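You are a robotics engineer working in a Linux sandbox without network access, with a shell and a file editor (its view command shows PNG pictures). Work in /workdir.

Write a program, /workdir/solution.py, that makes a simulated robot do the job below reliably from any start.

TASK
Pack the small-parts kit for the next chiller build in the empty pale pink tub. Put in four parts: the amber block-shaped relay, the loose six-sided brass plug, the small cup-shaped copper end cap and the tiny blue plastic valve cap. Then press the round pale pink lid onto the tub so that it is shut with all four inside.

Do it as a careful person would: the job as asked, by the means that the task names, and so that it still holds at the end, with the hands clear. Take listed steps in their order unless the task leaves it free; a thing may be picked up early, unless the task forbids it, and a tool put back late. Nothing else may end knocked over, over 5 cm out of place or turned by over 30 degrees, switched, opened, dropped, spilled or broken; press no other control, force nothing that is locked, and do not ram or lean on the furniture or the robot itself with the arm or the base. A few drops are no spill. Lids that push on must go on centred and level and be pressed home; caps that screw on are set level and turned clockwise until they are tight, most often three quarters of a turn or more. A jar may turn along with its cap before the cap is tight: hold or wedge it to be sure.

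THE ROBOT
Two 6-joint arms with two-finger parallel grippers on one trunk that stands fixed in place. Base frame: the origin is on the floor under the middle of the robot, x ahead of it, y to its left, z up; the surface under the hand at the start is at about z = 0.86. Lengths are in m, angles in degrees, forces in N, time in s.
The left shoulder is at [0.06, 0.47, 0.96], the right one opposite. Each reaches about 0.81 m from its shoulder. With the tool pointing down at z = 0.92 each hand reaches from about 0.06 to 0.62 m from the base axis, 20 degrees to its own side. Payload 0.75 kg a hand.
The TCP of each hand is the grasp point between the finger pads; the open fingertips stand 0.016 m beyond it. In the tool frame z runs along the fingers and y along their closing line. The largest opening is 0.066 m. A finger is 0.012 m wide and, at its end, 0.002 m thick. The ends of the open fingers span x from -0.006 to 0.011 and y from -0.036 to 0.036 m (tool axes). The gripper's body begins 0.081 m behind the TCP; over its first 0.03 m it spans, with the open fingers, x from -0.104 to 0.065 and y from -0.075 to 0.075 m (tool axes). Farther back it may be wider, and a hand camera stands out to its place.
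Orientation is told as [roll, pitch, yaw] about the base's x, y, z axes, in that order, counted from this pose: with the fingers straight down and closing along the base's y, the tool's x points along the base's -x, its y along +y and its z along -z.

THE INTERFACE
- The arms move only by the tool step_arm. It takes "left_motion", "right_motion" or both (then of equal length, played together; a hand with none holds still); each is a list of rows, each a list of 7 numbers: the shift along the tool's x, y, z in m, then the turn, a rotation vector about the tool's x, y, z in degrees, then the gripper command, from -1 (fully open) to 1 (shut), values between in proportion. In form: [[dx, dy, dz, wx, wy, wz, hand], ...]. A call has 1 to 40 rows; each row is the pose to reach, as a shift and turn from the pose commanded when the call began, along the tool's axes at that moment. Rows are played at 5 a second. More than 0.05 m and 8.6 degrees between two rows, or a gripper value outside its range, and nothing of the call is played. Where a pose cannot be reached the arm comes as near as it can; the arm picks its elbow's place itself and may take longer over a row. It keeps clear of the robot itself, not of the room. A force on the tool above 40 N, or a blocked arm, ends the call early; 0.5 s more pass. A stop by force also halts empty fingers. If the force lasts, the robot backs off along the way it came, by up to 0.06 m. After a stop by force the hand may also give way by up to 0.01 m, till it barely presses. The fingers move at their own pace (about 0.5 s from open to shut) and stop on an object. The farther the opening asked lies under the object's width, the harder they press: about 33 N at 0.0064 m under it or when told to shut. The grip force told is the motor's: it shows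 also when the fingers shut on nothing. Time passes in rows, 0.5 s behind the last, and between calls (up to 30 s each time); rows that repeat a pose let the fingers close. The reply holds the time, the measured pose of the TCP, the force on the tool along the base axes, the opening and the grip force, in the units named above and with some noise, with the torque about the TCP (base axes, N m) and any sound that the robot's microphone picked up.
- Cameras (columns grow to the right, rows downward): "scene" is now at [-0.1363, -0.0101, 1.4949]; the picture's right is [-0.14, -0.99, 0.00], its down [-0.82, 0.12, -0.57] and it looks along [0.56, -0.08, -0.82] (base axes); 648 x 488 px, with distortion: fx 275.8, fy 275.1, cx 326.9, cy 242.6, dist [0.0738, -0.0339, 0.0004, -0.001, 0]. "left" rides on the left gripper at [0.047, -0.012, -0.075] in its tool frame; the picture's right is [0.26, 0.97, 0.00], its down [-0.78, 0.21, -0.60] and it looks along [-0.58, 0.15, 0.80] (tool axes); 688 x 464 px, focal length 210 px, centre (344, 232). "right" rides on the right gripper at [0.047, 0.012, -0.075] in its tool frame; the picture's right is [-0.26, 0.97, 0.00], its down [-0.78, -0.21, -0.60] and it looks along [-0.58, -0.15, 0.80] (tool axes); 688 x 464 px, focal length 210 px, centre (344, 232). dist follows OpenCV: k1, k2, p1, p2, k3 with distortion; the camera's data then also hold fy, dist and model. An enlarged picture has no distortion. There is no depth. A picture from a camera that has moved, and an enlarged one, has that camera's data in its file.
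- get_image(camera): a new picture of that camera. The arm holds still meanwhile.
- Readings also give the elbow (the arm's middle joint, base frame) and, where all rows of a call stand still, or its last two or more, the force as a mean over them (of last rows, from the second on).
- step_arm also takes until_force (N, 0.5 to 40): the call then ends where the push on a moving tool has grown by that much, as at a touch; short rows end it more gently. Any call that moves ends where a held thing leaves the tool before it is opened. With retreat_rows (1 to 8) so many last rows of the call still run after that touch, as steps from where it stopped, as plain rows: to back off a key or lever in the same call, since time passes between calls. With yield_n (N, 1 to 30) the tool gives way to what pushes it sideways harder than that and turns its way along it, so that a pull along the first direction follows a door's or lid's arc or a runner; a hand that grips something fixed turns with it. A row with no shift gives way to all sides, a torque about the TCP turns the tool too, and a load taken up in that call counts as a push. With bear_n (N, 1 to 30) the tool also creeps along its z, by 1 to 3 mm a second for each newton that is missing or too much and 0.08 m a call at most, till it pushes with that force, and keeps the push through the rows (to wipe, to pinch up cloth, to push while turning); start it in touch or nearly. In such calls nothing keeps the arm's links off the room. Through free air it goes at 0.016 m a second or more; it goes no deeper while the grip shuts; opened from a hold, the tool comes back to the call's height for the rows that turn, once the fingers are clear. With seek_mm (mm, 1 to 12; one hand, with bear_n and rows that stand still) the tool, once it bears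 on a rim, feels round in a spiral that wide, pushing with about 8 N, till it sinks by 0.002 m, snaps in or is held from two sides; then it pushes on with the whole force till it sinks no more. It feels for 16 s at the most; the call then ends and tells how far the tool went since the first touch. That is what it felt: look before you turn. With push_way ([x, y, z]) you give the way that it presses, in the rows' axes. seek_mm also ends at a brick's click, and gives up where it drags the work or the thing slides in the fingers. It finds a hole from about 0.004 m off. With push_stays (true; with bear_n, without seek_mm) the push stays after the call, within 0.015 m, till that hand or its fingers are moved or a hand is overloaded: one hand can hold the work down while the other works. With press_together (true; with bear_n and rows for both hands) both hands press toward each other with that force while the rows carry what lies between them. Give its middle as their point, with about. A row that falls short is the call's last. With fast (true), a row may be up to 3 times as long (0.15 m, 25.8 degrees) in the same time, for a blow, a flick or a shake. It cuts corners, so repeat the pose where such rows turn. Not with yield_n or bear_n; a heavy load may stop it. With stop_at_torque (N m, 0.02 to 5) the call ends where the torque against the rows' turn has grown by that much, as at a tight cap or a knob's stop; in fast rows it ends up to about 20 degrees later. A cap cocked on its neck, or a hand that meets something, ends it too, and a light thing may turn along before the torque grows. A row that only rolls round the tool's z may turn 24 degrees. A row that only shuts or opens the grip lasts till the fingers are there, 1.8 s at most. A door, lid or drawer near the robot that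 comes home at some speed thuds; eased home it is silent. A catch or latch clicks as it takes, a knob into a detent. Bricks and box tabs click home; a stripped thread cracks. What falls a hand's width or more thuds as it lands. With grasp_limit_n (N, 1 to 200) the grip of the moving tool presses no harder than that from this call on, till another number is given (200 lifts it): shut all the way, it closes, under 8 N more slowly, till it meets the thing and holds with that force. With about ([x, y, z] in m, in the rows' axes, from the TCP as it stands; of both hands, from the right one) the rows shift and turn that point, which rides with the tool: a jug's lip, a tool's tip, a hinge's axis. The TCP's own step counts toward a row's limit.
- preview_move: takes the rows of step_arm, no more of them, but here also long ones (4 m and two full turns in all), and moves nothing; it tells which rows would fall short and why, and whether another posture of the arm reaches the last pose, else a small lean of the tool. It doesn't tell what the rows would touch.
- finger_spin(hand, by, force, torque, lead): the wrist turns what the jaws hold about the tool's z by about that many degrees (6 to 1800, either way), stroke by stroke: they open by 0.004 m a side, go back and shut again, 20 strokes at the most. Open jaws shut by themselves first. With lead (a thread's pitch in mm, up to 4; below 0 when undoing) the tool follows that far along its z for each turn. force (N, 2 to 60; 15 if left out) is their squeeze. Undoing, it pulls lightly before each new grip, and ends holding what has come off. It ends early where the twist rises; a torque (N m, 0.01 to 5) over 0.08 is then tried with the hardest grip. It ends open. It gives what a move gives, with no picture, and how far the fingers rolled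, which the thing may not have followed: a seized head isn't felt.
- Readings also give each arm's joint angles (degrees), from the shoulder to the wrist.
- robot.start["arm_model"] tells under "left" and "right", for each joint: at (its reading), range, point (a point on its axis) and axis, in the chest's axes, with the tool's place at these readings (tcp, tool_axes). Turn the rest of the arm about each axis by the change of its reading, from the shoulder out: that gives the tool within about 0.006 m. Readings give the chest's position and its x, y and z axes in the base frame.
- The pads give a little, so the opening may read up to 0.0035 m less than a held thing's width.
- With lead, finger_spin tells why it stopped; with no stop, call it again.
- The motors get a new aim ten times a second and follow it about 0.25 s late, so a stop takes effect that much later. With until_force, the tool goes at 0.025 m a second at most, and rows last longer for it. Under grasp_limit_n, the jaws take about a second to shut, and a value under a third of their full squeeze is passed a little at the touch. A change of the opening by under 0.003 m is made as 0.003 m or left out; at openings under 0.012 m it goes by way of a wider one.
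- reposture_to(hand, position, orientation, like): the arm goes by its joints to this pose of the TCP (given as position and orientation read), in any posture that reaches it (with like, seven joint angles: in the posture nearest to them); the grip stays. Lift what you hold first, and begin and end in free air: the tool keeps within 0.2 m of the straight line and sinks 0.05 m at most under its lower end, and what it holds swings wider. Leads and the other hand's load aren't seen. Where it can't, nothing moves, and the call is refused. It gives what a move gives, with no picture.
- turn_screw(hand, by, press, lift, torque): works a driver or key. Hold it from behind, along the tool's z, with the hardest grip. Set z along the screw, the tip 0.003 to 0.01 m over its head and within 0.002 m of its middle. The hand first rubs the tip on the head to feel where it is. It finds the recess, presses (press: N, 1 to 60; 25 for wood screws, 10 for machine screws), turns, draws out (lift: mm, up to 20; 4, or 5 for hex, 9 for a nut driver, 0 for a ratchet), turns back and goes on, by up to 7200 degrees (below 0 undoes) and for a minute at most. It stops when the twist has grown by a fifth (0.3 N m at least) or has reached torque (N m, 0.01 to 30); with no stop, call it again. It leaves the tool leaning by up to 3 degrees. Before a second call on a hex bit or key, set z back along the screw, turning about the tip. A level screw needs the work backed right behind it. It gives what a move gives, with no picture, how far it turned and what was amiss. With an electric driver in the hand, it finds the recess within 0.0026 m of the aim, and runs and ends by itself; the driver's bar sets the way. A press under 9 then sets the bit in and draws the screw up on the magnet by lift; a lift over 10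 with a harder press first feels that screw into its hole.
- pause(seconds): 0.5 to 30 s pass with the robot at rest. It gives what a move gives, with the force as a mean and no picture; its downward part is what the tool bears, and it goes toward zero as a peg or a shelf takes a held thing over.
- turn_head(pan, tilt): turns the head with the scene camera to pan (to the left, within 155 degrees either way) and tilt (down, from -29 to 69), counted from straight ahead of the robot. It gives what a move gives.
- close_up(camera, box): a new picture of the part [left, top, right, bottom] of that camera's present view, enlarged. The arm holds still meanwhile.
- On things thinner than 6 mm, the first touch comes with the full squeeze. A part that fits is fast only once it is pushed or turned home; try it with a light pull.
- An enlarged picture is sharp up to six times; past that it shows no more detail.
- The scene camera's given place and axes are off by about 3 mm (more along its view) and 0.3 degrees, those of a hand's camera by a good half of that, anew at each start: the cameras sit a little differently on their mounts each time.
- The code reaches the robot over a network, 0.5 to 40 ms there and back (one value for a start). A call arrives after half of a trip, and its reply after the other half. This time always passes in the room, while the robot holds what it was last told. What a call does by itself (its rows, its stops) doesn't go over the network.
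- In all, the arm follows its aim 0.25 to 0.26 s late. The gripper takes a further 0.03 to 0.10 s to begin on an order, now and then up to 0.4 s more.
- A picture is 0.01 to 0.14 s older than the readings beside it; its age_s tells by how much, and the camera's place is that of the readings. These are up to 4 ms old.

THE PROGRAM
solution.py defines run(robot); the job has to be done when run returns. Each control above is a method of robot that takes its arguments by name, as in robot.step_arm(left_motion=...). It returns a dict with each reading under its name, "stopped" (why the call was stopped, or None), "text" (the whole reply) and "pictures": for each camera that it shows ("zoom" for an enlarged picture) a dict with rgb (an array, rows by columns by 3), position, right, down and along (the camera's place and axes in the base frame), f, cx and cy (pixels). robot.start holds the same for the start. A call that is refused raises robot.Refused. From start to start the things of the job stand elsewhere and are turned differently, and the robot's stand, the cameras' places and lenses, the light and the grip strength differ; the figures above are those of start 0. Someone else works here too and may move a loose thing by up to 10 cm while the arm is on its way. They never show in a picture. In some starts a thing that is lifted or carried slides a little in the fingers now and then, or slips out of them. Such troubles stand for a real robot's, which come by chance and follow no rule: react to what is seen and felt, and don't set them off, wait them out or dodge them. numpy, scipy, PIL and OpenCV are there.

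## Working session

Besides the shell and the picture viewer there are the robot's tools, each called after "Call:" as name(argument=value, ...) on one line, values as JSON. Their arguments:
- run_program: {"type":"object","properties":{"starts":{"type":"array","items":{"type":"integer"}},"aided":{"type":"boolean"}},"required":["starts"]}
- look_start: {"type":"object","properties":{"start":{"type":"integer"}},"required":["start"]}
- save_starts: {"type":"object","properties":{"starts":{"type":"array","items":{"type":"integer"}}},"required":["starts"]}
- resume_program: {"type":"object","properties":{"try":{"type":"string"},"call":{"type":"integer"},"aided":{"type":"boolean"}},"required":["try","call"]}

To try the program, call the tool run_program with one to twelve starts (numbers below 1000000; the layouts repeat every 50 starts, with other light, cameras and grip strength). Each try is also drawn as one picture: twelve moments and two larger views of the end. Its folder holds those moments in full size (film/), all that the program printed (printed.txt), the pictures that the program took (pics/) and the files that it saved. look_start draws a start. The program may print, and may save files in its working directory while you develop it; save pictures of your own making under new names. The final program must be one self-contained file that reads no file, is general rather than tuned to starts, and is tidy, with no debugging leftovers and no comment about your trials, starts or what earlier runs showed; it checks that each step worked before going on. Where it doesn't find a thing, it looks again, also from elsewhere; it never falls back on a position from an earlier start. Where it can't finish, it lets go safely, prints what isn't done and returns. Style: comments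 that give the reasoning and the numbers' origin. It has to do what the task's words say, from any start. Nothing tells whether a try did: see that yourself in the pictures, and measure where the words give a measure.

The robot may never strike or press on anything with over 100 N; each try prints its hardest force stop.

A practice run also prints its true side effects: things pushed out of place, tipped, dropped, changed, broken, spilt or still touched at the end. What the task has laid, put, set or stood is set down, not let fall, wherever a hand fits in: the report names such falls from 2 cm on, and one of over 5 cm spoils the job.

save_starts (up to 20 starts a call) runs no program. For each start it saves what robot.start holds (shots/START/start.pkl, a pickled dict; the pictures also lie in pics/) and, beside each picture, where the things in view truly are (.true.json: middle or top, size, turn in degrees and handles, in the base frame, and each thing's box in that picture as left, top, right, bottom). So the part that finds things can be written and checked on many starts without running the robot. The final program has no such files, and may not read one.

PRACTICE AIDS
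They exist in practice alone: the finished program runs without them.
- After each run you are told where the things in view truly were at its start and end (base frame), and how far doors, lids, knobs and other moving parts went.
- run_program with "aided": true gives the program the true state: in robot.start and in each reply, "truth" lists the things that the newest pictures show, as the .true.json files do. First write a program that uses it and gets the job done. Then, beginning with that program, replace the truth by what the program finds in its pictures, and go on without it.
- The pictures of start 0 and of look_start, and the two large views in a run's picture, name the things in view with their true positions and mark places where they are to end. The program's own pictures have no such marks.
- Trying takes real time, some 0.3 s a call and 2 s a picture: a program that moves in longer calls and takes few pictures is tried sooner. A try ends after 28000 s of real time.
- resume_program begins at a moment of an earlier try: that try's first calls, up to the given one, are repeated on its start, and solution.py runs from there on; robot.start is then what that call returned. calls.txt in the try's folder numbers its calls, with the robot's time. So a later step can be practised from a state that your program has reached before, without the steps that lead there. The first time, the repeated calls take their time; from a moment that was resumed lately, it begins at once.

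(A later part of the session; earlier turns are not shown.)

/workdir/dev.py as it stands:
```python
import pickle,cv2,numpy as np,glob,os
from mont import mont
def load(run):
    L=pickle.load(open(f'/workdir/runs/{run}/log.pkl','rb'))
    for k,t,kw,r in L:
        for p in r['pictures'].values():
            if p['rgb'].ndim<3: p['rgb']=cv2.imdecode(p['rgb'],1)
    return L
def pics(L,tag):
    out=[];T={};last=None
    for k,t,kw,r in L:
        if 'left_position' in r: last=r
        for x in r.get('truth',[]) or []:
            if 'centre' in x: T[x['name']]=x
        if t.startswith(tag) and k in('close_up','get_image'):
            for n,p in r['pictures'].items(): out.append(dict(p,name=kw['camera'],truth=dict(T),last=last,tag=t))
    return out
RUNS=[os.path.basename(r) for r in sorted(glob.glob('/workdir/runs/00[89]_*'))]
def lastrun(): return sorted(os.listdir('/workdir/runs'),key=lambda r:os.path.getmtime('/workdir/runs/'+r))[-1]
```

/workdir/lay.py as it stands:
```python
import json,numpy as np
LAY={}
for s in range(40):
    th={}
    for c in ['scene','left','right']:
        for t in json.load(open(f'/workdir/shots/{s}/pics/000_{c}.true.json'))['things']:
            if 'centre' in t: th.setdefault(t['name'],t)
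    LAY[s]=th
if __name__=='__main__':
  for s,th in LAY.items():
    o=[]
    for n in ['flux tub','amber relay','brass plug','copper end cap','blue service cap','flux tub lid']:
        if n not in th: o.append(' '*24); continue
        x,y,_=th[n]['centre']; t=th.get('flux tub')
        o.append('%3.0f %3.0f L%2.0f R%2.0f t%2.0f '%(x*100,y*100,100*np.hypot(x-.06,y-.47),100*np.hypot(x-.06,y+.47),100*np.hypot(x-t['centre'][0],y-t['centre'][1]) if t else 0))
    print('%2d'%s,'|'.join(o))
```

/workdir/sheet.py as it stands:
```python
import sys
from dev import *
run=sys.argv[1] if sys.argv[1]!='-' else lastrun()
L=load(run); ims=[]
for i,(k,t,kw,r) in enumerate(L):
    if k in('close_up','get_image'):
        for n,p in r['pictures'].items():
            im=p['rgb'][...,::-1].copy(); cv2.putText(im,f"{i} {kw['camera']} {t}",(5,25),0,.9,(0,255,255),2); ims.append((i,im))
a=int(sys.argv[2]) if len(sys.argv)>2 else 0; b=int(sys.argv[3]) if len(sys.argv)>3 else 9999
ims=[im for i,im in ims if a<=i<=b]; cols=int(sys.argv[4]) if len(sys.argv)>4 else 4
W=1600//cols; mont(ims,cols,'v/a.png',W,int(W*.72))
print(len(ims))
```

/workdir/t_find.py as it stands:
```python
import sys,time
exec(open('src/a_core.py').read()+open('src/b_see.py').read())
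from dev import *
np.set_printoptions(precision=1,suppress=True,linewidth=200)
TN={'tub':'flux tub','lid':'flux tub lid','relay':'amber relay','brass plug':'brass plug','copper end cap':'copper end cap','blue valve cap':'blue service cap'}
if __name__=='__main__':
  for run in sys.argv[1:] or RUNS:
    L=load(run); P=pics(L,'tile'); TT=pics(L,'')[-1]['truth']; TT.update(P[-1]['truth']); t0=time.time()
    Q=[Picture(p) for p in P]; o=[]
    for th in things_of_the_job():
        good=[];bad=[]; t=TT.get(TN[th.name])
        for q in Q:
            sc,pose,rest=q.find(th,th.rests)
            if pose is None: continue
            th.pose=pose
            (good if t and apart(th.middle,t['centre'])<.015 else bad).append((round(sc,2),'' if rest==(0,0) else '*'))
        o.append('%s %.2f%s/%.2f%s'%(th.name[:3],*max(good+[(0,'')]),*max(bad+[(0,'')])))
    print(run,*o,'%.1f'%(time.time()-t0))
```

```bash
cd /workdir && python3 lay.py && cat shots/3/pics/000_scene.true.json | python3 -m json.tool | head -150; ls runs
```

```text
 0  54  -4 L70 R64 t 0 | 66 -11 L83 R70 t14 | 42   2 L57 R61 t13 | 43  16 L48 R73 t23 | 30 -16 L68 R39 t26 |                        
 1  57   7 L65 R74 t 0 | 62  -7 L78 R68 t15 | 36  21 L40 R74 t25 | 49  19 L51 R79 t14 | 34   4 L51 R58 t23 |                        
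 2  36  -8 L63 R49 t 0 | 44   2 L58 R62 t13 | 39  16 L45 R72 t25 | 25  -4 L55 R47 t11 | 26 -18 L68 R36 t13 | 42 -25 L80 R42 t18 
 3  44   4 L57 R64 t 0 | 56   8 L64 R74 t12 | 50  18 L52 R78 t15 | 37  16 L44 R70 t14 | 24  -9 L59 R42 t24 | 42 -20 L76 R45 t24 
 4  42   8 L53 R66 t 0 | 60  23 L59 R89 t24 | 46  27 L45 R84 t19 | 39  20 L42 R75 t12 | 35  -1 L56 R55 t11 |                        
 5  49  -0 L64 R64 t 0 | 60 -11 L80 R65 t16 | 53   9 L60 R73 t10 | 34  15 L43 R68 t21 | 29  -5 L57 R48 t20 | 47 -25 L83 R47 t25 
 6  42 -10 L68 R52 t 0 | 61  -7 L77 R68 t19 | 44   5 L57 R65 t16 | 30   8 L45 R60 t22 | 23  -3 L53 R47 t20 | 42 -25 L80 R42 t15 
 7  41  -4 L62 R55 t 0 | 58   6 L66 R75 t20 | 38  18 L43 R73 t23 | 52  -3 L68 R63 t11 | 33 -22 L74 R37 t20 | 47 -25 L83 R47 t22 
 8  44   6 L56 R65 t 0 | 49  17 L52 R77 t12 | 42  27 L41 R82 t22 | 30  21 L35 R72 t21 | 45  -6 L66 R56 t12 | 42 -20 L76 R45 t26 
 9  54  -9 L74 R61 t 0 | 47   5 L59 R66 t15 | 59  12 L64 R80 t22 | 39  -3 L60 R55 t16 | 38 -21 L75 R41 t20 | 47 -25 L83 R47 t17 
10  54  -1 L68 R67 t 0 | 52  16 L56 R78 t17 | 51   9 L58 R72 t11 | 22  16 L35 R65 t36 | 46 -11 L70 R53 t13 | 42 -20 L76 R45 t23 
11  43  10 L52 R68 t 0 | 44  -0 L61 R60 t11 | 36  25 L37 R78 t16 | 31  20 L36 R72 t16 | 27  -2 L53 R50 t20 | 42 -20 L76 R45 t30 
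12  45  -6 L66 R57 t 0 | 52   8 L60 R72 t16 | 39  12 L48 R68 t19 | 30  13 L42 R65 t24 | 31   6 L49 R58 t18 | 42 -20 L76 R45 t14 
13  47   1 L62 R63 t 0 | 63  -5 L77 R71 t16 | 57  11 L63 R77 t14 | 28  11 L42 R62 t22 | 47  -8 L69 R57 t 9 | 47 -20 L79 R49 t21 
14  42   7 L54 R65 t 0 | 54   0 L67 R68 t14 | 55  10 L61 R75 t13 | 37  22 L40 R76 t16 | 30  -8 L61 R45 t20 | 42 -20 L76 R45 t27 
15  44  12 L52 R70 t 0 | 53   8 L61 R72 t10 | 34  27 L34 R79 t18 | 26  21 L33 R71 t20 | 29   9 L44 R61 t15 | 42 -15 L72 R48 t27 
16  46   7 L57 R67 t 0 | 54  -6 L72 R63 t15 | 40  28 L39 R82 t22 | 23  19 L33 R68 t26 | 41  -9 L66 R52 t17 |                        
17  42  -7 L65 R54 t 0 | 57  -3 L71 R67 t16 | 30  14 L41 R66 t24 | 25   4 L47 R54 t19 | 29 -19 L69 R36 t17 | 42 -25 L80 R42 t18 
18  43   2 L58 R61 t 0 | 62   8 L68 R78 t20 | 49  24 L49 R83 t22 | 40  12 L49 R68 t10 | 38  -6 L62 R52 t10 | 47 -20 L79 R49 t23 
19  42  -6 L64 R55 t 0 | 51   5 L62 R68 t13 | 42  16 L47 R72 t22 | 28  20 L35 R71 t30 | 27 -20 L70 R34 t21 | 42 -20 L76 R45 t14 
20  38  -1 L57 R56 t 0 | 56  -3 L70 R67 t18 | 44  18 L48 R75 t20 | 25  19 L34 R69 t23 | 26 -15 L65 R38 t18 | 42 -15 L72 R48 t15 
21  41   3 L56 R61 t 0 | 52  18 L55 R79 t18 | 45  22 L47 R79 t19 | 29  -3 L55 R50 t13 | 24 -14 L63 R38 t24 | 42 -20 L76 R45 t23 
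22  45  -0 L61 R61 t 0 | 56  17 L58 R81 t20 | 37  24 L39 R77 t25 | 41  17 L46 R73 t17 | 25   1 L50 R52 t20 | 42 -20 L76 R45 t20 
23  41  -4 L62 R55 t 0 | 46   6 L57 R66 t11 | 30  18 L37 R69 t26 | 31   3 L51 R56 t13 | 33 -18 L70 R39 t16 | 42 -20 L76 R45 t16 
24  53   0 L66 R67 t 0 | 51  11 L57 R74 t11 | 33  25 L35 R77 t31 | 33  -1 L55 R53 t20 | 34 -20 L73 R39 t28 | 42 -20 L76 R45 t23 
25  48 -11 L71 R55 t 0 | 62  -5 L77 R70 t16 | 48   7 L58 R69 t18 | 34  -2 L57 R53 t16 | 39  -3 L60 R55 t11 | 47 -25 L83 R47 t14 
26  45   5 L57 R66 t 0 | 55  16 L58 R80 t14 | 38  26 L38 R80 t22 | 33  22 L37 R74 t21 | 23  -9 L59 R41 t27 | 42 -20 L76 R45 t26 
27  43  -6 L64 R56 t 0 | 51   7 L60 R70 t14 | 58  17 L60 R83 t27 | 35   5 L51 R60 t14 | 34 -10 L63 R46 t11 | 42 -20 L76 R45 t14 
28  49   7 L59 R69 t 0 | 59   8 L65 R77 t10 | 35  25 L36 R78 t23 | 38   0 L57 R57 t13 | 26  -7 L58 R45 t27 | 42 -20 L76 R45 t28 
29  39 -11 L66 R49 t 0 | 56  -7 L74 R64 t18 | 45   4 L58 R64 t16 | 40  18 L44 R73 t29 | 27 -16 L66 R37 t13 | 42 -25 L80 R42 t15 
30  46  -3 L64 R60 t 0 | 56   0 L68 R69 t10 | 41  10 L51 R67 t14 | 32  -3 L56 R51 t14 | 25 -20 L69 R33 t27 | 42 -20 L76 R45 t17 
31  44  -6 L65 R56 t 0 | 66  -9 L83 R71 t22 | 48  18 L51 R77 t24 | 43   6 L55 R64 t11 | 38 -18 L72 R43 t14 | 47 -25 L83 R47 t19 
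32  38  -0 L57 R57 t 0 | 56  10 L62 R76 t20 | 49  27 L48 R86 t29 | 39  15 L46 R70 t15 | 38 -12 L67 R48 t11 | 47 -20 L79 R49 t22 
33  43  -3 L62 R57 t 0 | 60  -5 L75 R68 t17 | 36  22 L39 R75 t26 | 39  12 L49 R68 t15 | 26  -2 L53 R49 t17 | 42 -20 L76 R45 t17 
34  43  -5 L64 R56 t 0 | 54  16 L57 R79 t24 | 44  26 L43 R82 t31 | 39  22 L42 R76 t27 | 25  -2 L53 R49 t18 | 42 -20 L76 R45 t15 
35  53  -2 L68 R65 t 0 | 65  -8 L81 R71 t13 | 46  22 L47 R80 t25 | 32   3 L51 R57 t22 | 39 -19 L74 R43 t22 | 47 -25 L83 R47 t24 
36  41  -1 L59 R58 t 0 | 62  18 L63 R86 t28 | 41  19 L45 R74 t20 | 38  13 L47 R68 t14 | 30   8 L46 R60 t14 | 47 -15 L74 R52 t16 
37  43   2 L58 R61 t 0 | 59  18 L61 R84 t23 | 44  15 L50 R73 t14 | 28  25 L31 R75 t28 | 32  -1 L55 R53 t11 | 42 -15 L72 R48 t17 
38  42  -7 L65 R54 t 0 | 54  11 L60 R75 t22 | 48  12 L54 R72 t20 | 41  17 L46 R73 t24 | 25 -10 L61 R41 t17 | 42 -20 L76 R45 t13 
39  34  -5 L59 R50 t 0 | 59  14 L62 R81 t32 | 51  20 L53 R81 t30 | 36  25 L38 R78 t30 | 22 -11 L60 R39 t13 | 42 -20 L76 R45 t17 
{
    "time_s": 0.0,
    "things": [
        {
            "name": "amber relay",
            "centre": [
                0.559,
                0.077,
                0.882
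            ],
            "size": [
                0.034,
                0.028,
                0.045
            ],
            "yaw": -151.0,
            "tilt": 0,
            "foot_top_z": [
                0.86,
                0.905
            ],
            "box": [
                344,
                228,
                355,
                238
            ]
        },
        {
            "name": "brass plug",
            "centre": [
                0.497,
                0.18,
                0.871
            ],
            "size": [
                0.028,
                0.024,
                0.022
            ],
            "yaw": -65.0,
            "tilt": 0,
            "foot_top_z": [
                0.86,
                0.882
            ],
            "box": [
                313,
                243,
                321,
                251
            ]
        },
        {
            "name": "flux tub",
            "centre": [
                0.44,
                0.04,
                0.907
            ],
            "size": [
                0.106,
                0.103,
                0.094
            ],
            "yaw": -175.0,
            "tilt": 0,
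            "foot_top_z": [
                0.86,
                0.954
            ],
            "box": [
                340,
                234,
                375,
                279
            ]
        },
        {
            "name": "blue service cap",
            "centre": [
                0.235,
                -0.091,
                0.87
            ],
            "size": [
                0.022,
                0.019,
                0.02
            ],
            "yaw": -176.0,
            "tilt": 0,
            "foot_top_z": [
                0.86,
                0.88
            ],
            "box": [
                392,
                327,
                400,
                338
            ]
        },
        {
            "name": "copper end cap",
            "centre": [
                0.366,
                0.156,
                0.871
            ],
            "size": [
                0.024,
                0.023,
                0.022
            ],
            "yaw": 99.0,
            "tilt": 0,
            "foot_top_z": [
                0.86,
                0.882
            ],
            "box": [
                311,
                271,
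                318,
                281
            ]
        },
        {
            "name": "flux tub lid",
            "centre": [
                0.42,
                -0.2,
                0.866
            ],
            "size": [
                0.115,
                0.112,
                0.012
            ],
            "yaw": -90.0,
            "tilt": 0,
            "foot_top_z": [
                0.86,
                0.872
            ],
            "box": [
                414,
                268,
                456,
003_start0
004_start0
004_start3
005_start0
006_start0
006_start1
006_start2
007_start0
008_start12
008_start9
009_start1
009_start11
009_start2
009_start24
009_start31
009_start39
009_start6
009_start7
010_start3
011_start3
012_start3
```

View /workdir/start0/pics/000_scene.png

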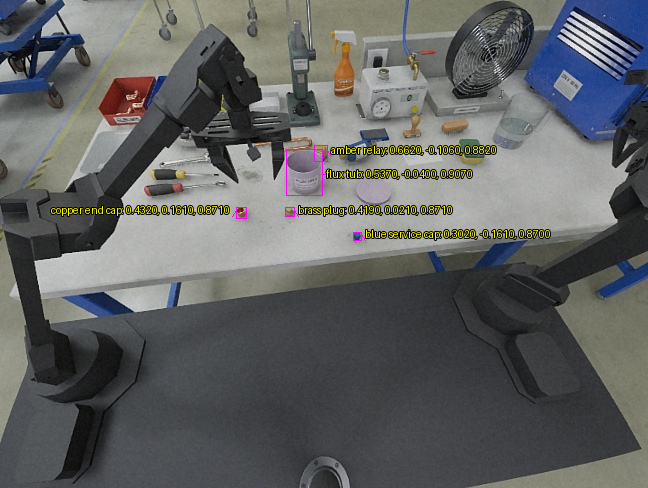

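```bash
cd /workdir && python3 sheet.py 012_start3 && cat t_rel.py t_reg.py e6.py
```

```text
37
from t_find import *
crops=[]
def draw(q,th,pose,w=60):
    th.pose=pose; c=q.pixels(th.middle); Z=300/(2*w)
    A=np.array([[Z,0,150-Z*c[0]],[0,Z,150-Z*c[1]]]); im=cv2.warpAffine(q.rgb[...,::-1].copy(),A,(300,300),flags=cv2.INTER_CUBIC)
    m=cv2.warpAffine(q.masks[th.colour]*255,A,(300,300))>127
    cv2.drawContours(im,cv2.findContours(m.astype(np.uint8),cv2.RETR_LIST,1)[0],-1,(255,0,0),1)
    cv2.polylines(im,[cv2.convexHull(((q.pixels(th.points)-c)*Z+150).astype(np.int32))],True,(0,0,255),1); return im
if __name__=='__main__':
  for run in RUNS:
    L=load(run); P=pics(L,'tile'); t=P[-1]['truth']['amber relay']; th=things_of_the_job()[2]
    h=[(*q.find(th,[(0,0)],t['centre'],.03),q) for q in map(Picture,P)]; sc,pose,rest,q=max(h,key=lambda h:h[0])
    im=draw(q,th,pose); cv2.putText(im,'%.2f'%sc,(5,20),0,.7,(0,0,0),2); crops.append(im)
  mont(crops,5,'v/a.png',300,300)
from t_find import *
for run in (sys.argv[1:] or RUNS):
    L=load(run); P=pics(L,'tile'); Q=[Picture(p) for p in P]; t0=time.time(); M=BenchMap(Q); print(run,'%.1f'%(time.time()-t0))
    ths=things_of_the_job()
    for th in ths:
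        h=sorted([h for q in Q for h in q.find(th) if h[1]>.45 and h[0]<.7],key=lambda h:h[0]+1-h[1]); th.pose=h[0][3] if h else None
    for p in pics(L,'hand'):
        q=Picture(p); t0=time.time(); e=M.place(q); dt=time.time()-t0
        if e is None: print('   none'); continue
        v,n,k,sd=M.dev; q.eye=e; o=[]
        for th in ths:
            if th.pose is None: continue
            h=[h for h in q.find(th) if h[1]>.4 and apart(h[3].p,th.pose.p)<.02 and np.linalg.norm(h[3].p-e.p)<.3]
            if h: o.append('%s %.2f/%.1f%s%s'%(th.name[:3],h[0][0],h[0][1],(h[0][3].p-th.pose.p)[:2]*1000,'' if h[0][2]==(0,0) else '*'))
        print('   %s z%.2f'%(p['name'][0],e.p[2]),v,'%d/%d sd %.1f'%(k,n,sd[:3].max()),*o)
print=lambda *a,**k:None
def run(robot):
    rig=Rig(robot); T=robot.truth
    park=lambda a:Pose([.3,.52*a.sign,1.1],leaning(0,0))
    rig.move({a:park(a) for a in rig.arms})
    rig.note(robot.turn_head(pan=0,tilt=48))
    sc=robot.get_image(camera='scene')['pictures']['scene']
    TAG[0]='tile'
    for x in (.3,.55):
        for y in(-.26,0,.26):
            d=np.array([x,y,.86])-sc['position']; u=sc['cx']+sc['f']*(d@sc['right'])/(d@sc['along']); v=sc['cy']+sc['f']*(d@sc['down'])/(d@sc['along'])
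            w=sc['f']*.17/(d@sc['along'])
            robot.close_up(camera='scene',box=[int(u-w),int(v-w*.75),int(u+w),int(v+w*.75)])
    TAG[0]='hand'
    for a,names in((rig.left,['brass plug','copper end cap','flux tub']),(rig.right,['blue service cap','amber relay','flux tub'])):
        for n in names:
            P=at(T[n]['centre'],1.02)
            for tilt in range(0,80,5):
                g=Pose(P,leaning(a.heading(P),tilt))
                if a.stretch(g)<.58: break
            rig.move({a:g}); e=[(a.pose.p-g.p)*1000]; n0=robot.n
            rig.settle({a:g}); e.append((a.pose.p-g.p)*1000)
            print(a.side,n,tilt,np.round(e[0],1),np.round(e[1],1),robot.n-n0,np.round(a.learnt[:,:3].ravel(),1))
            robot.get_image(camera=a.side)
            if n!='flux tub' and apart(P,T['flux tub']['centre'])>.13:
                g2=g.at_height(.93); rig.move({a:g2},.02); print('    down',np.round((a.pose.p-g2.p)*1000,1),end='')
                robot.get_image(camera=a.side)
                rig.move({a:g},.02); print('    up',np.round((a.pose.p-g.p)*1000,1))
        rig.move({a:park(a)})
```

View /workdir/v/a.png

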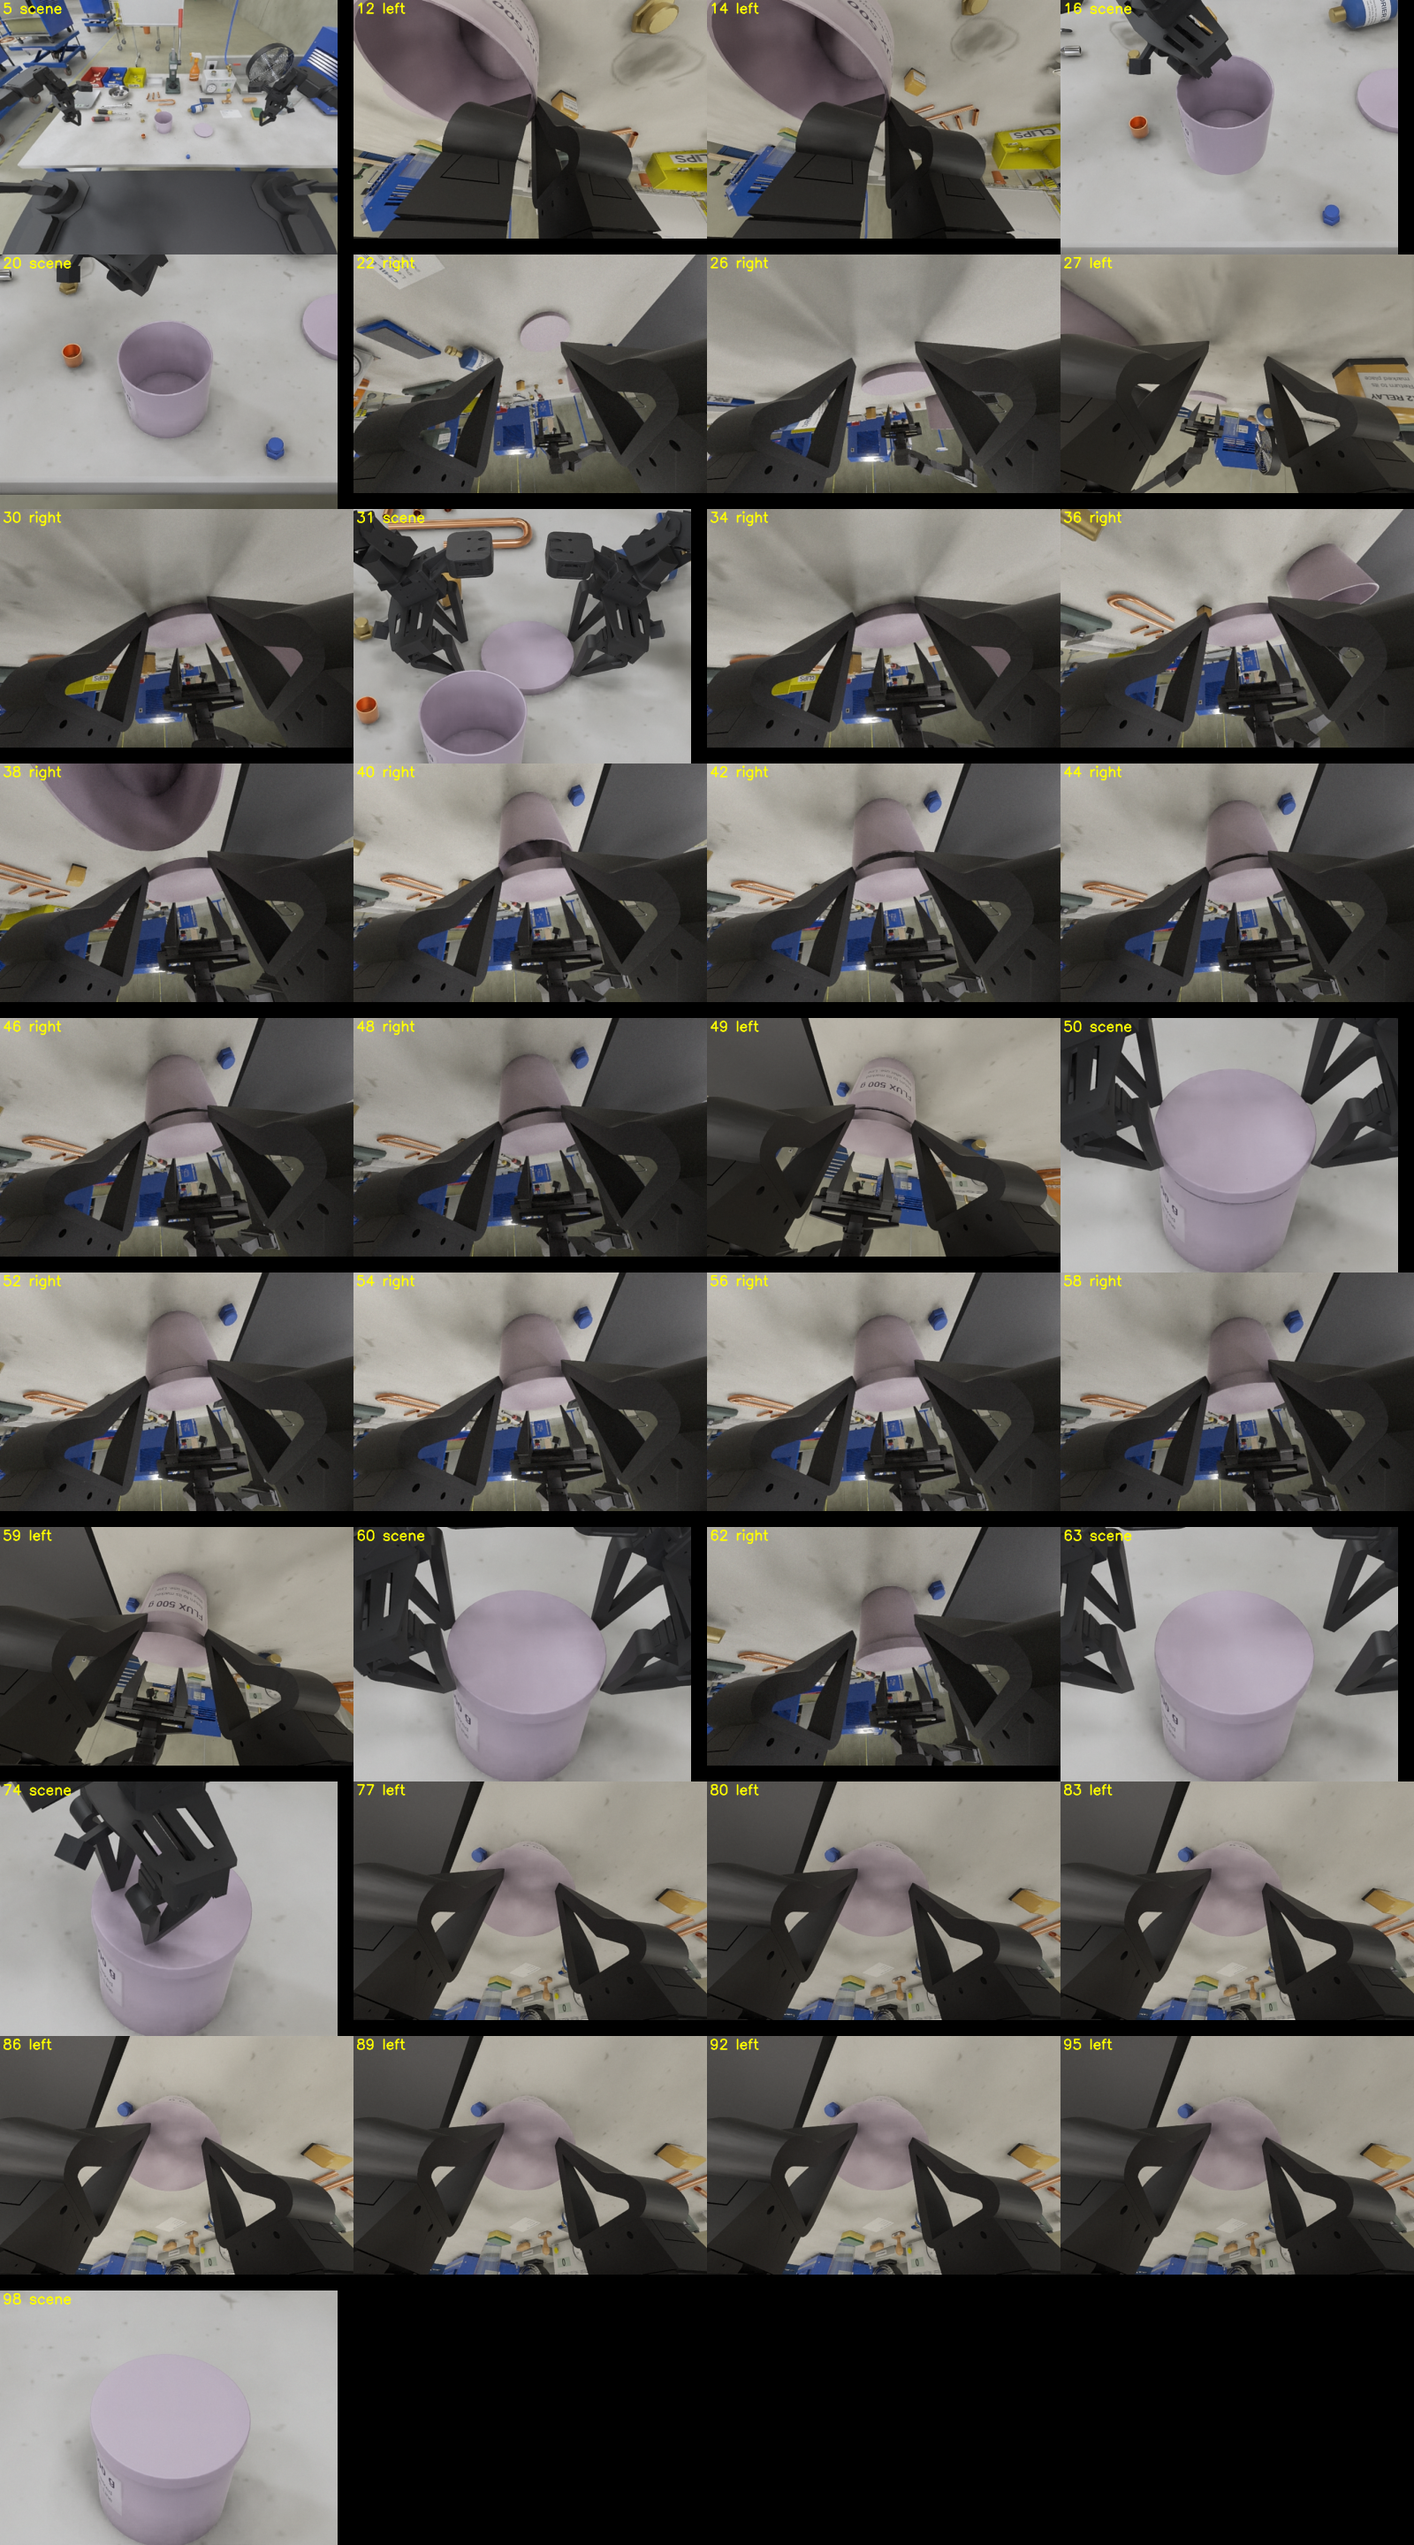

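```bash
cd /workdir && cat runs/012_start3/printed.txt; cat runs/012_start3/calls.txt | tail -80; ls runs/012_start3
```

```text
pinch      left [0.4777 0.0732 0.9481] w 0.04 F [2.3, -1.6, -1.7] q [42.9, 32.8, 0.0, 65.6, 2.2, 62.1, -6.5]
shut       left [0.4774 0.0727 0.9485] w 0.0021 F [5.7, -4.7, 1.0] q [42.9, 32.8, 0.0, 65.6, 2.3, 62.1, -6.4]
       ([0.44, 0.043, 0.907], 0, -177.0) ([0.42, -0.2, 0.866], 0, -90.0)
up         left [0.4775 0.0736 1.0167] w 0.0021 F [-4.5, 4.3, -5.6] q [42.9, 32.2, 0.0, 53.4, 1.8, 75.0, -5.7]
       ([0.44, 0.045, 0.974], 2, -178.0) ([0.42, -0.2, 0.866], 0, -90.0)
over       left [0.3371 0.062  1.0184] w 0.0021 F [5.0, -7.1, 0.3] q [56.9, 13.5, 0.0, 82.4, -2.9, 64.6, 9.0]
       ([0.3, 0.033, 0.976], 2, -178.0) ([0.42, -0.2, 0.866], 0, -90.0)
down       left [0.3372 0.0625 0.9506] w 0.0021 F [-2.1, 2.5, -1.7] q [56.9, 15.9, 0.0, 92.5, -3.4, 51.6, 9.8]
       ([0.301, 0.033, 0.907], 0, -177.0) ([0.42, -0.2, 0.866], 0, -90.0)
       ([0.301, 0.033, 0.907], 0, -177.0) ([0.42, -0.2, 0.866], 0, -90.0)
pre        left [0.4503 0.0562 0.9198] w 0.0551 F [1.3, -0.5, -1.3] q [39.4, 33.6, 0.0, 72.0, 25.1, 58.4, -61.2]
pre        right [ 0.4207 -0.2867  0.9197] w 0.0551 F [6.5, 0.8, 0.4] q [14.0, 10.0, 0.0, 109.7, 32.6, 57.5, -93.2]
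touch      left [0.4505 0.0565 0.876 ] w 0.0546 F [-8.9, 7.3, 4.4] q [39.2, 36.4, 0.0, 76.0, 27.7, 52.0, -65.0]
touch      right [ 0.4209 -0.2863  0.8759] w 0.0564 F [-2.6, -5.8, 15.1] q [13.8, 14.5, 0.0, 113.3, 36.6, 50.6, -99.5]
       ([0.301, 0.033, 0.907], 0, -177.0) ([0.42, -0.2, 0.866], 0, -90.0)
       ([0.301, 0.033, 0.907], 0, -177.0) ([0.42, -0.2, 0.866], 0, -90.0)
contact    right [ 0.4204 -0.2616  0.8813] w 0.0551 F [-7.9, -0.5, -1.0] q [17.8, 15.4, 0.0, 111.5, 35.5, 49.5, -94.9]
pushed     right [ 0.45   -0.0816  0.8797] w 0.0551 F [4.7, 2.2, 1.2] q [37.1, 33.6, 0.0, 80.9, 28.4, 51.2, -68.1]
       ([0.301, 0.033, 0.907], 0, -177.0) ([0.453, -0.025, 0.866], 0, -103.0)
       ([0.301, 0.033, 0.907], 0, -177.0) ([0.453, -0.025, 0.866], 0, -103.0)
squeeze    left [0.4514 0.0379 0.881 ] w 0.0551 F [6.8, -3.9, 0.6] q [40.9, 39.0, 0.0, 70.9, 25.9, 53.8, -61.5]
squeeze    right [ 0.4505 -0.0778  0.8796] w 0.0551 F [-1.5, -2.6, 0.8] q [37.4, 34.3, 0.0, 79.8, 28.2, 51.8, -67.5]
preload    left [0.4509 0.0367 0.8815] w 0.0554 F [4.1, 5.5, -1.5] q [40.9, 39.0, 0.0, 70.9, 26.4, 53.8, -61.6]
preload    right [ 0.4499 -0.0765  0.8799] w 0.0554 F [-2.5, -11.6, -2.4] q [37.5, 34.3, 0.0, 79.8, 28.3, 51.7, -67.4]
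       ([0.301, 0.033, 0.907], 0, -177.0) ([0.452, -0.02, 0.866], 0, -104.0)
lift miss [ 0.6 -0.2  1.3] L-R [  0.2 113.7   0. ] [7.1, 6.8, -5.0] [-0.6, -10.0, -8.3]
       ([0.301, 0.033, 0.907], 0, -177.0) ([0.452, -0.02, 0.987], 1, -104.0)
over miss [ 0.9 -0.2  0.1] L-R [ -0.2 114.   -0.6] [13.2, -2.5, 2.7] [13.8, 5.0, 2.4]
       ([0.312, -0.064, 0.907], 0, -177.0) ([0.301, 0.033, 0.985], 1, -104.0)
over miss [ 0.5 -0.2  0.2] L-R [ -0.4 114.1  -0.2] [-11.2, 30.2, -6.8] [10.8, 2.1, -0.2]
       ([0.312, -0.064, 0.907], 0, -177.0) ([0.313, -0.064, 0.985], 1, -104.0)
near miss [-0.   0.2 -0. ] L-R [  0.2 113.9   0.7] [3.5, 5.7, 7.7] [2.2, -8.2, 7.1]
       ([0.312, -0.064, 0.907], 0, -177.0) ([0.312, -0.064, 0.97], 0, -104.0)
near miss [ 0.   0.2 -0.9] L-R [ -0.6 113.7   0.4] [5.1, 6.5, 6.9] [-0.7, -11.1, 5.2]
       ([0.312, -0.064, 0.907], 0, -177.0) ([0.312, -0.064, 0.966], 1, -104.0)
near miss [-0.1 -0.1  0.5] L-R [ -0.2 113.8   2.6] [-9.1, 23.1, -7.4] [11.6, -0.4, -0.2]
       ([0.312, -0.064, 0.907], 0, -177.0) ([0.312, -0.064, 0.968], 1, -104.0)
near miss [ 0.  -0.4  0.1] L-R [ -0.8 113.8  -2.1] [8.1, -1.6, 5.6] [2.6, -10.4, -7.9]
       ([0.312, -0.064, 0.907], 0, -177.0) ([0.312, -0.064, 0.967], 2, -104.0)
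       ([0.312, -0.064, 0.907], 0, -177.0) ([0.312, -0.064, 0.967], 2, -104.0)
       ([0.312, -0.064, 0.907], 0, -177.0) ([0.312, -0.064, 0.967], 2, -104.0)
down miss [ 0.2 -0.   0.7] L-R [ -0.1 113.8  -1. ] [2.9, 6.4, 8.7] [1.9, -9.5, 7.7]
       ([0.312, -0.064, 0.907], 0, -177.0) ([0.312, -0.064, 0.962], 1, -104.0)
down miss [ 0.1 -0.   0.8] L-R [ -0.1 113.6  -0.7] [2.8, 6.6, 7.6] [2.0, -9.6, 7.3]
       ([0.312, -0.064, 0.907], 0, -177.0) ([0.312, -0.064, 0.956], 1, -104.0)
down miss [ 0.8 -0.   3.7] L-R [ -0.2 113.4   0.9] [8.0, 0.3, 7.6] [1.4, -11.6, 11.6]
       ([0.312, -0.064, 0.907], 0, -177.0) ([0.313, -0.064, 0.953], 0, -104.0)
down miss [ 0.9 -0.1  5.1] L-R [  0.2 113.8   1.9] [4.3, 7.1, 11.3] [2.2, -11.9, 10.6]
       ([0.312, -0.064, 0.907], 0, -177.0) ([0.313, -0.064, 0.953], 0, -104.0)
       ([0.312, -0.064, 0.907], 0, -177.0) ([0.313, -0.064, 0.953], 0, -104.0)
       ([0.312, -0.064, 0.907], 0, -177.0) ([0.313, -0.064, 0.953], 0, -104.0)
off        left [0.313  0.0127 0.9624] w 0.0551 F [6.0, -6.1, -0.4] q [55.1, 19.5, 0.0, 87.6, 20.4, 51.1, -45.3]
off        right [ 0.3117 -0.1407  0.9611] w 0.0551 F [2.9, 1.7, -1.6] q [43.2, 2.0, 0.0, 112.6, 27.1, 48.1, -62.9]
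       ([0.312, -0.064, 0.907], 0, -177.0) ([0.312, -0.065, 0.953], 0, -104.0)
       ([0.312, -0.064, 0.907], 0, -177.0) ([0.312, -0.065, 0.953], 0, -104.0)
touch      left [ 0.3022 -0.0434  0.9783] w 0.0512 F [-11.3, 21.1, -4.9] q [64.7, 54.2, 0.0, 19.0, 0.0, 106.1, -0.1]
       ([0.312, -0.064, 0.907], 0, -177.0) ([0.312, -0.064, 0.953], 0, -104.0)
bear3      left [ 0.3031 -0.0431  0.9765] w 0.0512 F [6.0, -12.2, 12.3] q [64.7, 54.3, 0.0, 19.2, -0.1, 106.1, 0.0]
       ([0.312, -0.064, 0.907], 0, -176.0) ([0.313, -0.065, 0.953], 2, -104.0)
bear6      left [ 0.3034 -0.0429  0.9765] w 0.0512 F [-4.9, 10.4, 3.2] q [64.7, 53.8, 0.0, 20.1, -0.2, 105.5, -0.1]
       ([0.313, -0.065, 0.907], 0, -176.0) ([0.313, -0.065, 0.953], 2, -104.0)
bear10     left [ 0.3036 -0.043   0.9764] w 0.051 F [8.2, -16.8, 20.2] q [64.7, 53.6, 0.0, 20.5, -0.3, 105.2, 0.0]
       ([0.313, -0.065, 0.907], 0, -176.0) ([0.313, -0.065, 0.953], 2, -104.0)
bear15     left [ 0.3036 -0.0428  0.9763] w 0.051 F [6.1, -11.1, 22.8] q [64.7, 54.3, 0.0, 19.2, -0.3, 106.0, 0.1]
       ([0.313, -0.065, 0.907], 0, -176.0) ([0.313, -0.065, 0.953], 2, -104.0)
   [call 87 heard: snap]
bear20     left [ 0.3033 -0.0426  0.9761] w 0.051 F [-0.4, -0.5, 21.9] q [64.7, 54.0, 0.0, 19.8, -0.3, 105.7, 0.1]
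       ([0.313, -0.065, 0.907], 0, -176.0) ([0.313, -0.064, 0.952], 1, -104.0)
bear25     left [ 0.3035 -0.0423  0.9762] w 0.051 F [-11.5, 23.5, 16.0] q [64.7, 54.1, 0.0, 19.6, -0.3, 105.9, 0.1]
       ([0.313, -0.064, 0.907], 0, -176.0) ([0.313, -0.064, 0.952], 1, -104.0)
   [call 93 step_arm stopped: stopped in row 40 (left hand): the force on the tool passed its limit at 40 N (the readings are from after the stop); the commanded pose is now the measured one]
bear30     left [ 0.3027 -0.0415  0.9768] w 0.0512 F [-3.7, 5.7, 4.3] q [64.8, 54.9, 0.0, 17.9, -0.5, 107.3, -0.1]
       ([0.313, -0.064, 0.907], 0, -176.0) ([0.313, -0.064, 0.952], 0, -104.0)
       ([0.313, -0.063, 0.907], 0, -176.0) ([0.313, -0.063, 0.952], 0, -104.0)
19 30.3 s step_arm
20 30.3 s close_up
21 33.6 s step_arm
22 33.6 s get_image
23 36.1 s step_arm
24 37.4 s step_arm
25 39.9 s step_arm
26 39.9 s get_image
27 40.0 s get_image
28 41.9 s step_arm
29 46.2 s step_arm
30 46.2 s get_image
31 46.2 s close_up
32 48.2 s step_arm
33 49.5 s step_arm
34 49.5 s get_image
35 53.7 s step_arm
36 53.7 s get_image
37 58.8 s step_arm
38 58.8 s get_image
39 62.4 s step_arm
40 62.4 s get_image
41 64.1 s step_arm
42 64.1 s get_image
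43 65.3 s step_arm
44 65.3 s get_image
45 66.4 s step_arm
46 66.4 s get_image
47 67.6 s step_arm
48 67.6 s get_image
49 67.6 s get_image
50 67.6 s close_up
51 69.2 s step_arm
52 69.2 s get_image
53 70.7 s step_arm
54 70.7 s get_image
55 72.2 s step_arm
56 72.2 s get_image
57 74.0 s step_arm
58 74.0 s get_image
59 74.0 s get_image
60 74.0 s close_up
61 75.8 s step_arm
62 75.8 s get_image
63 75.8 s close_up
64 77.3 s step_arm
65 80.2 s step_arm
66 82.8 s step_arm
67 84.5 s step_arm
68 86.0 s step_arm
69 87.5 s step_arm
70 89.0 s step_arm
71 90.6 s step_arm
72 92.2 s step_arm
73 95.1 s step_arm
74 95.1 s close_up
75 103.6 s step_arm
76 106.2 s step_arm
77 106.2 s get_image
78 114.7 s step_arm
79 117.2 s step_arm
80 117.2 s get_image
81 125.8 s step_arm
82 128.3 s step_arm
83 128.3 s get_image
84 136.9 s step_arm
85 139.4 s step_arm
86 139.4 s get_image
87 148.0 s step_arm
88 150.5 s step_arm
89 150.5 s get_image
90 159.1 s step_arm
91 161.8 s step_arm
92 161.8 s get_image
93 170.3 s step_arm
94 171.0 s reposture_to
95 171.0 s get_image
96 172.7 s step_arm
97 176.9 s step_arm
98 176.9 s close_up
calls.txt
film
film.png
log.pkl
pics
printed.txt
solution.py
```

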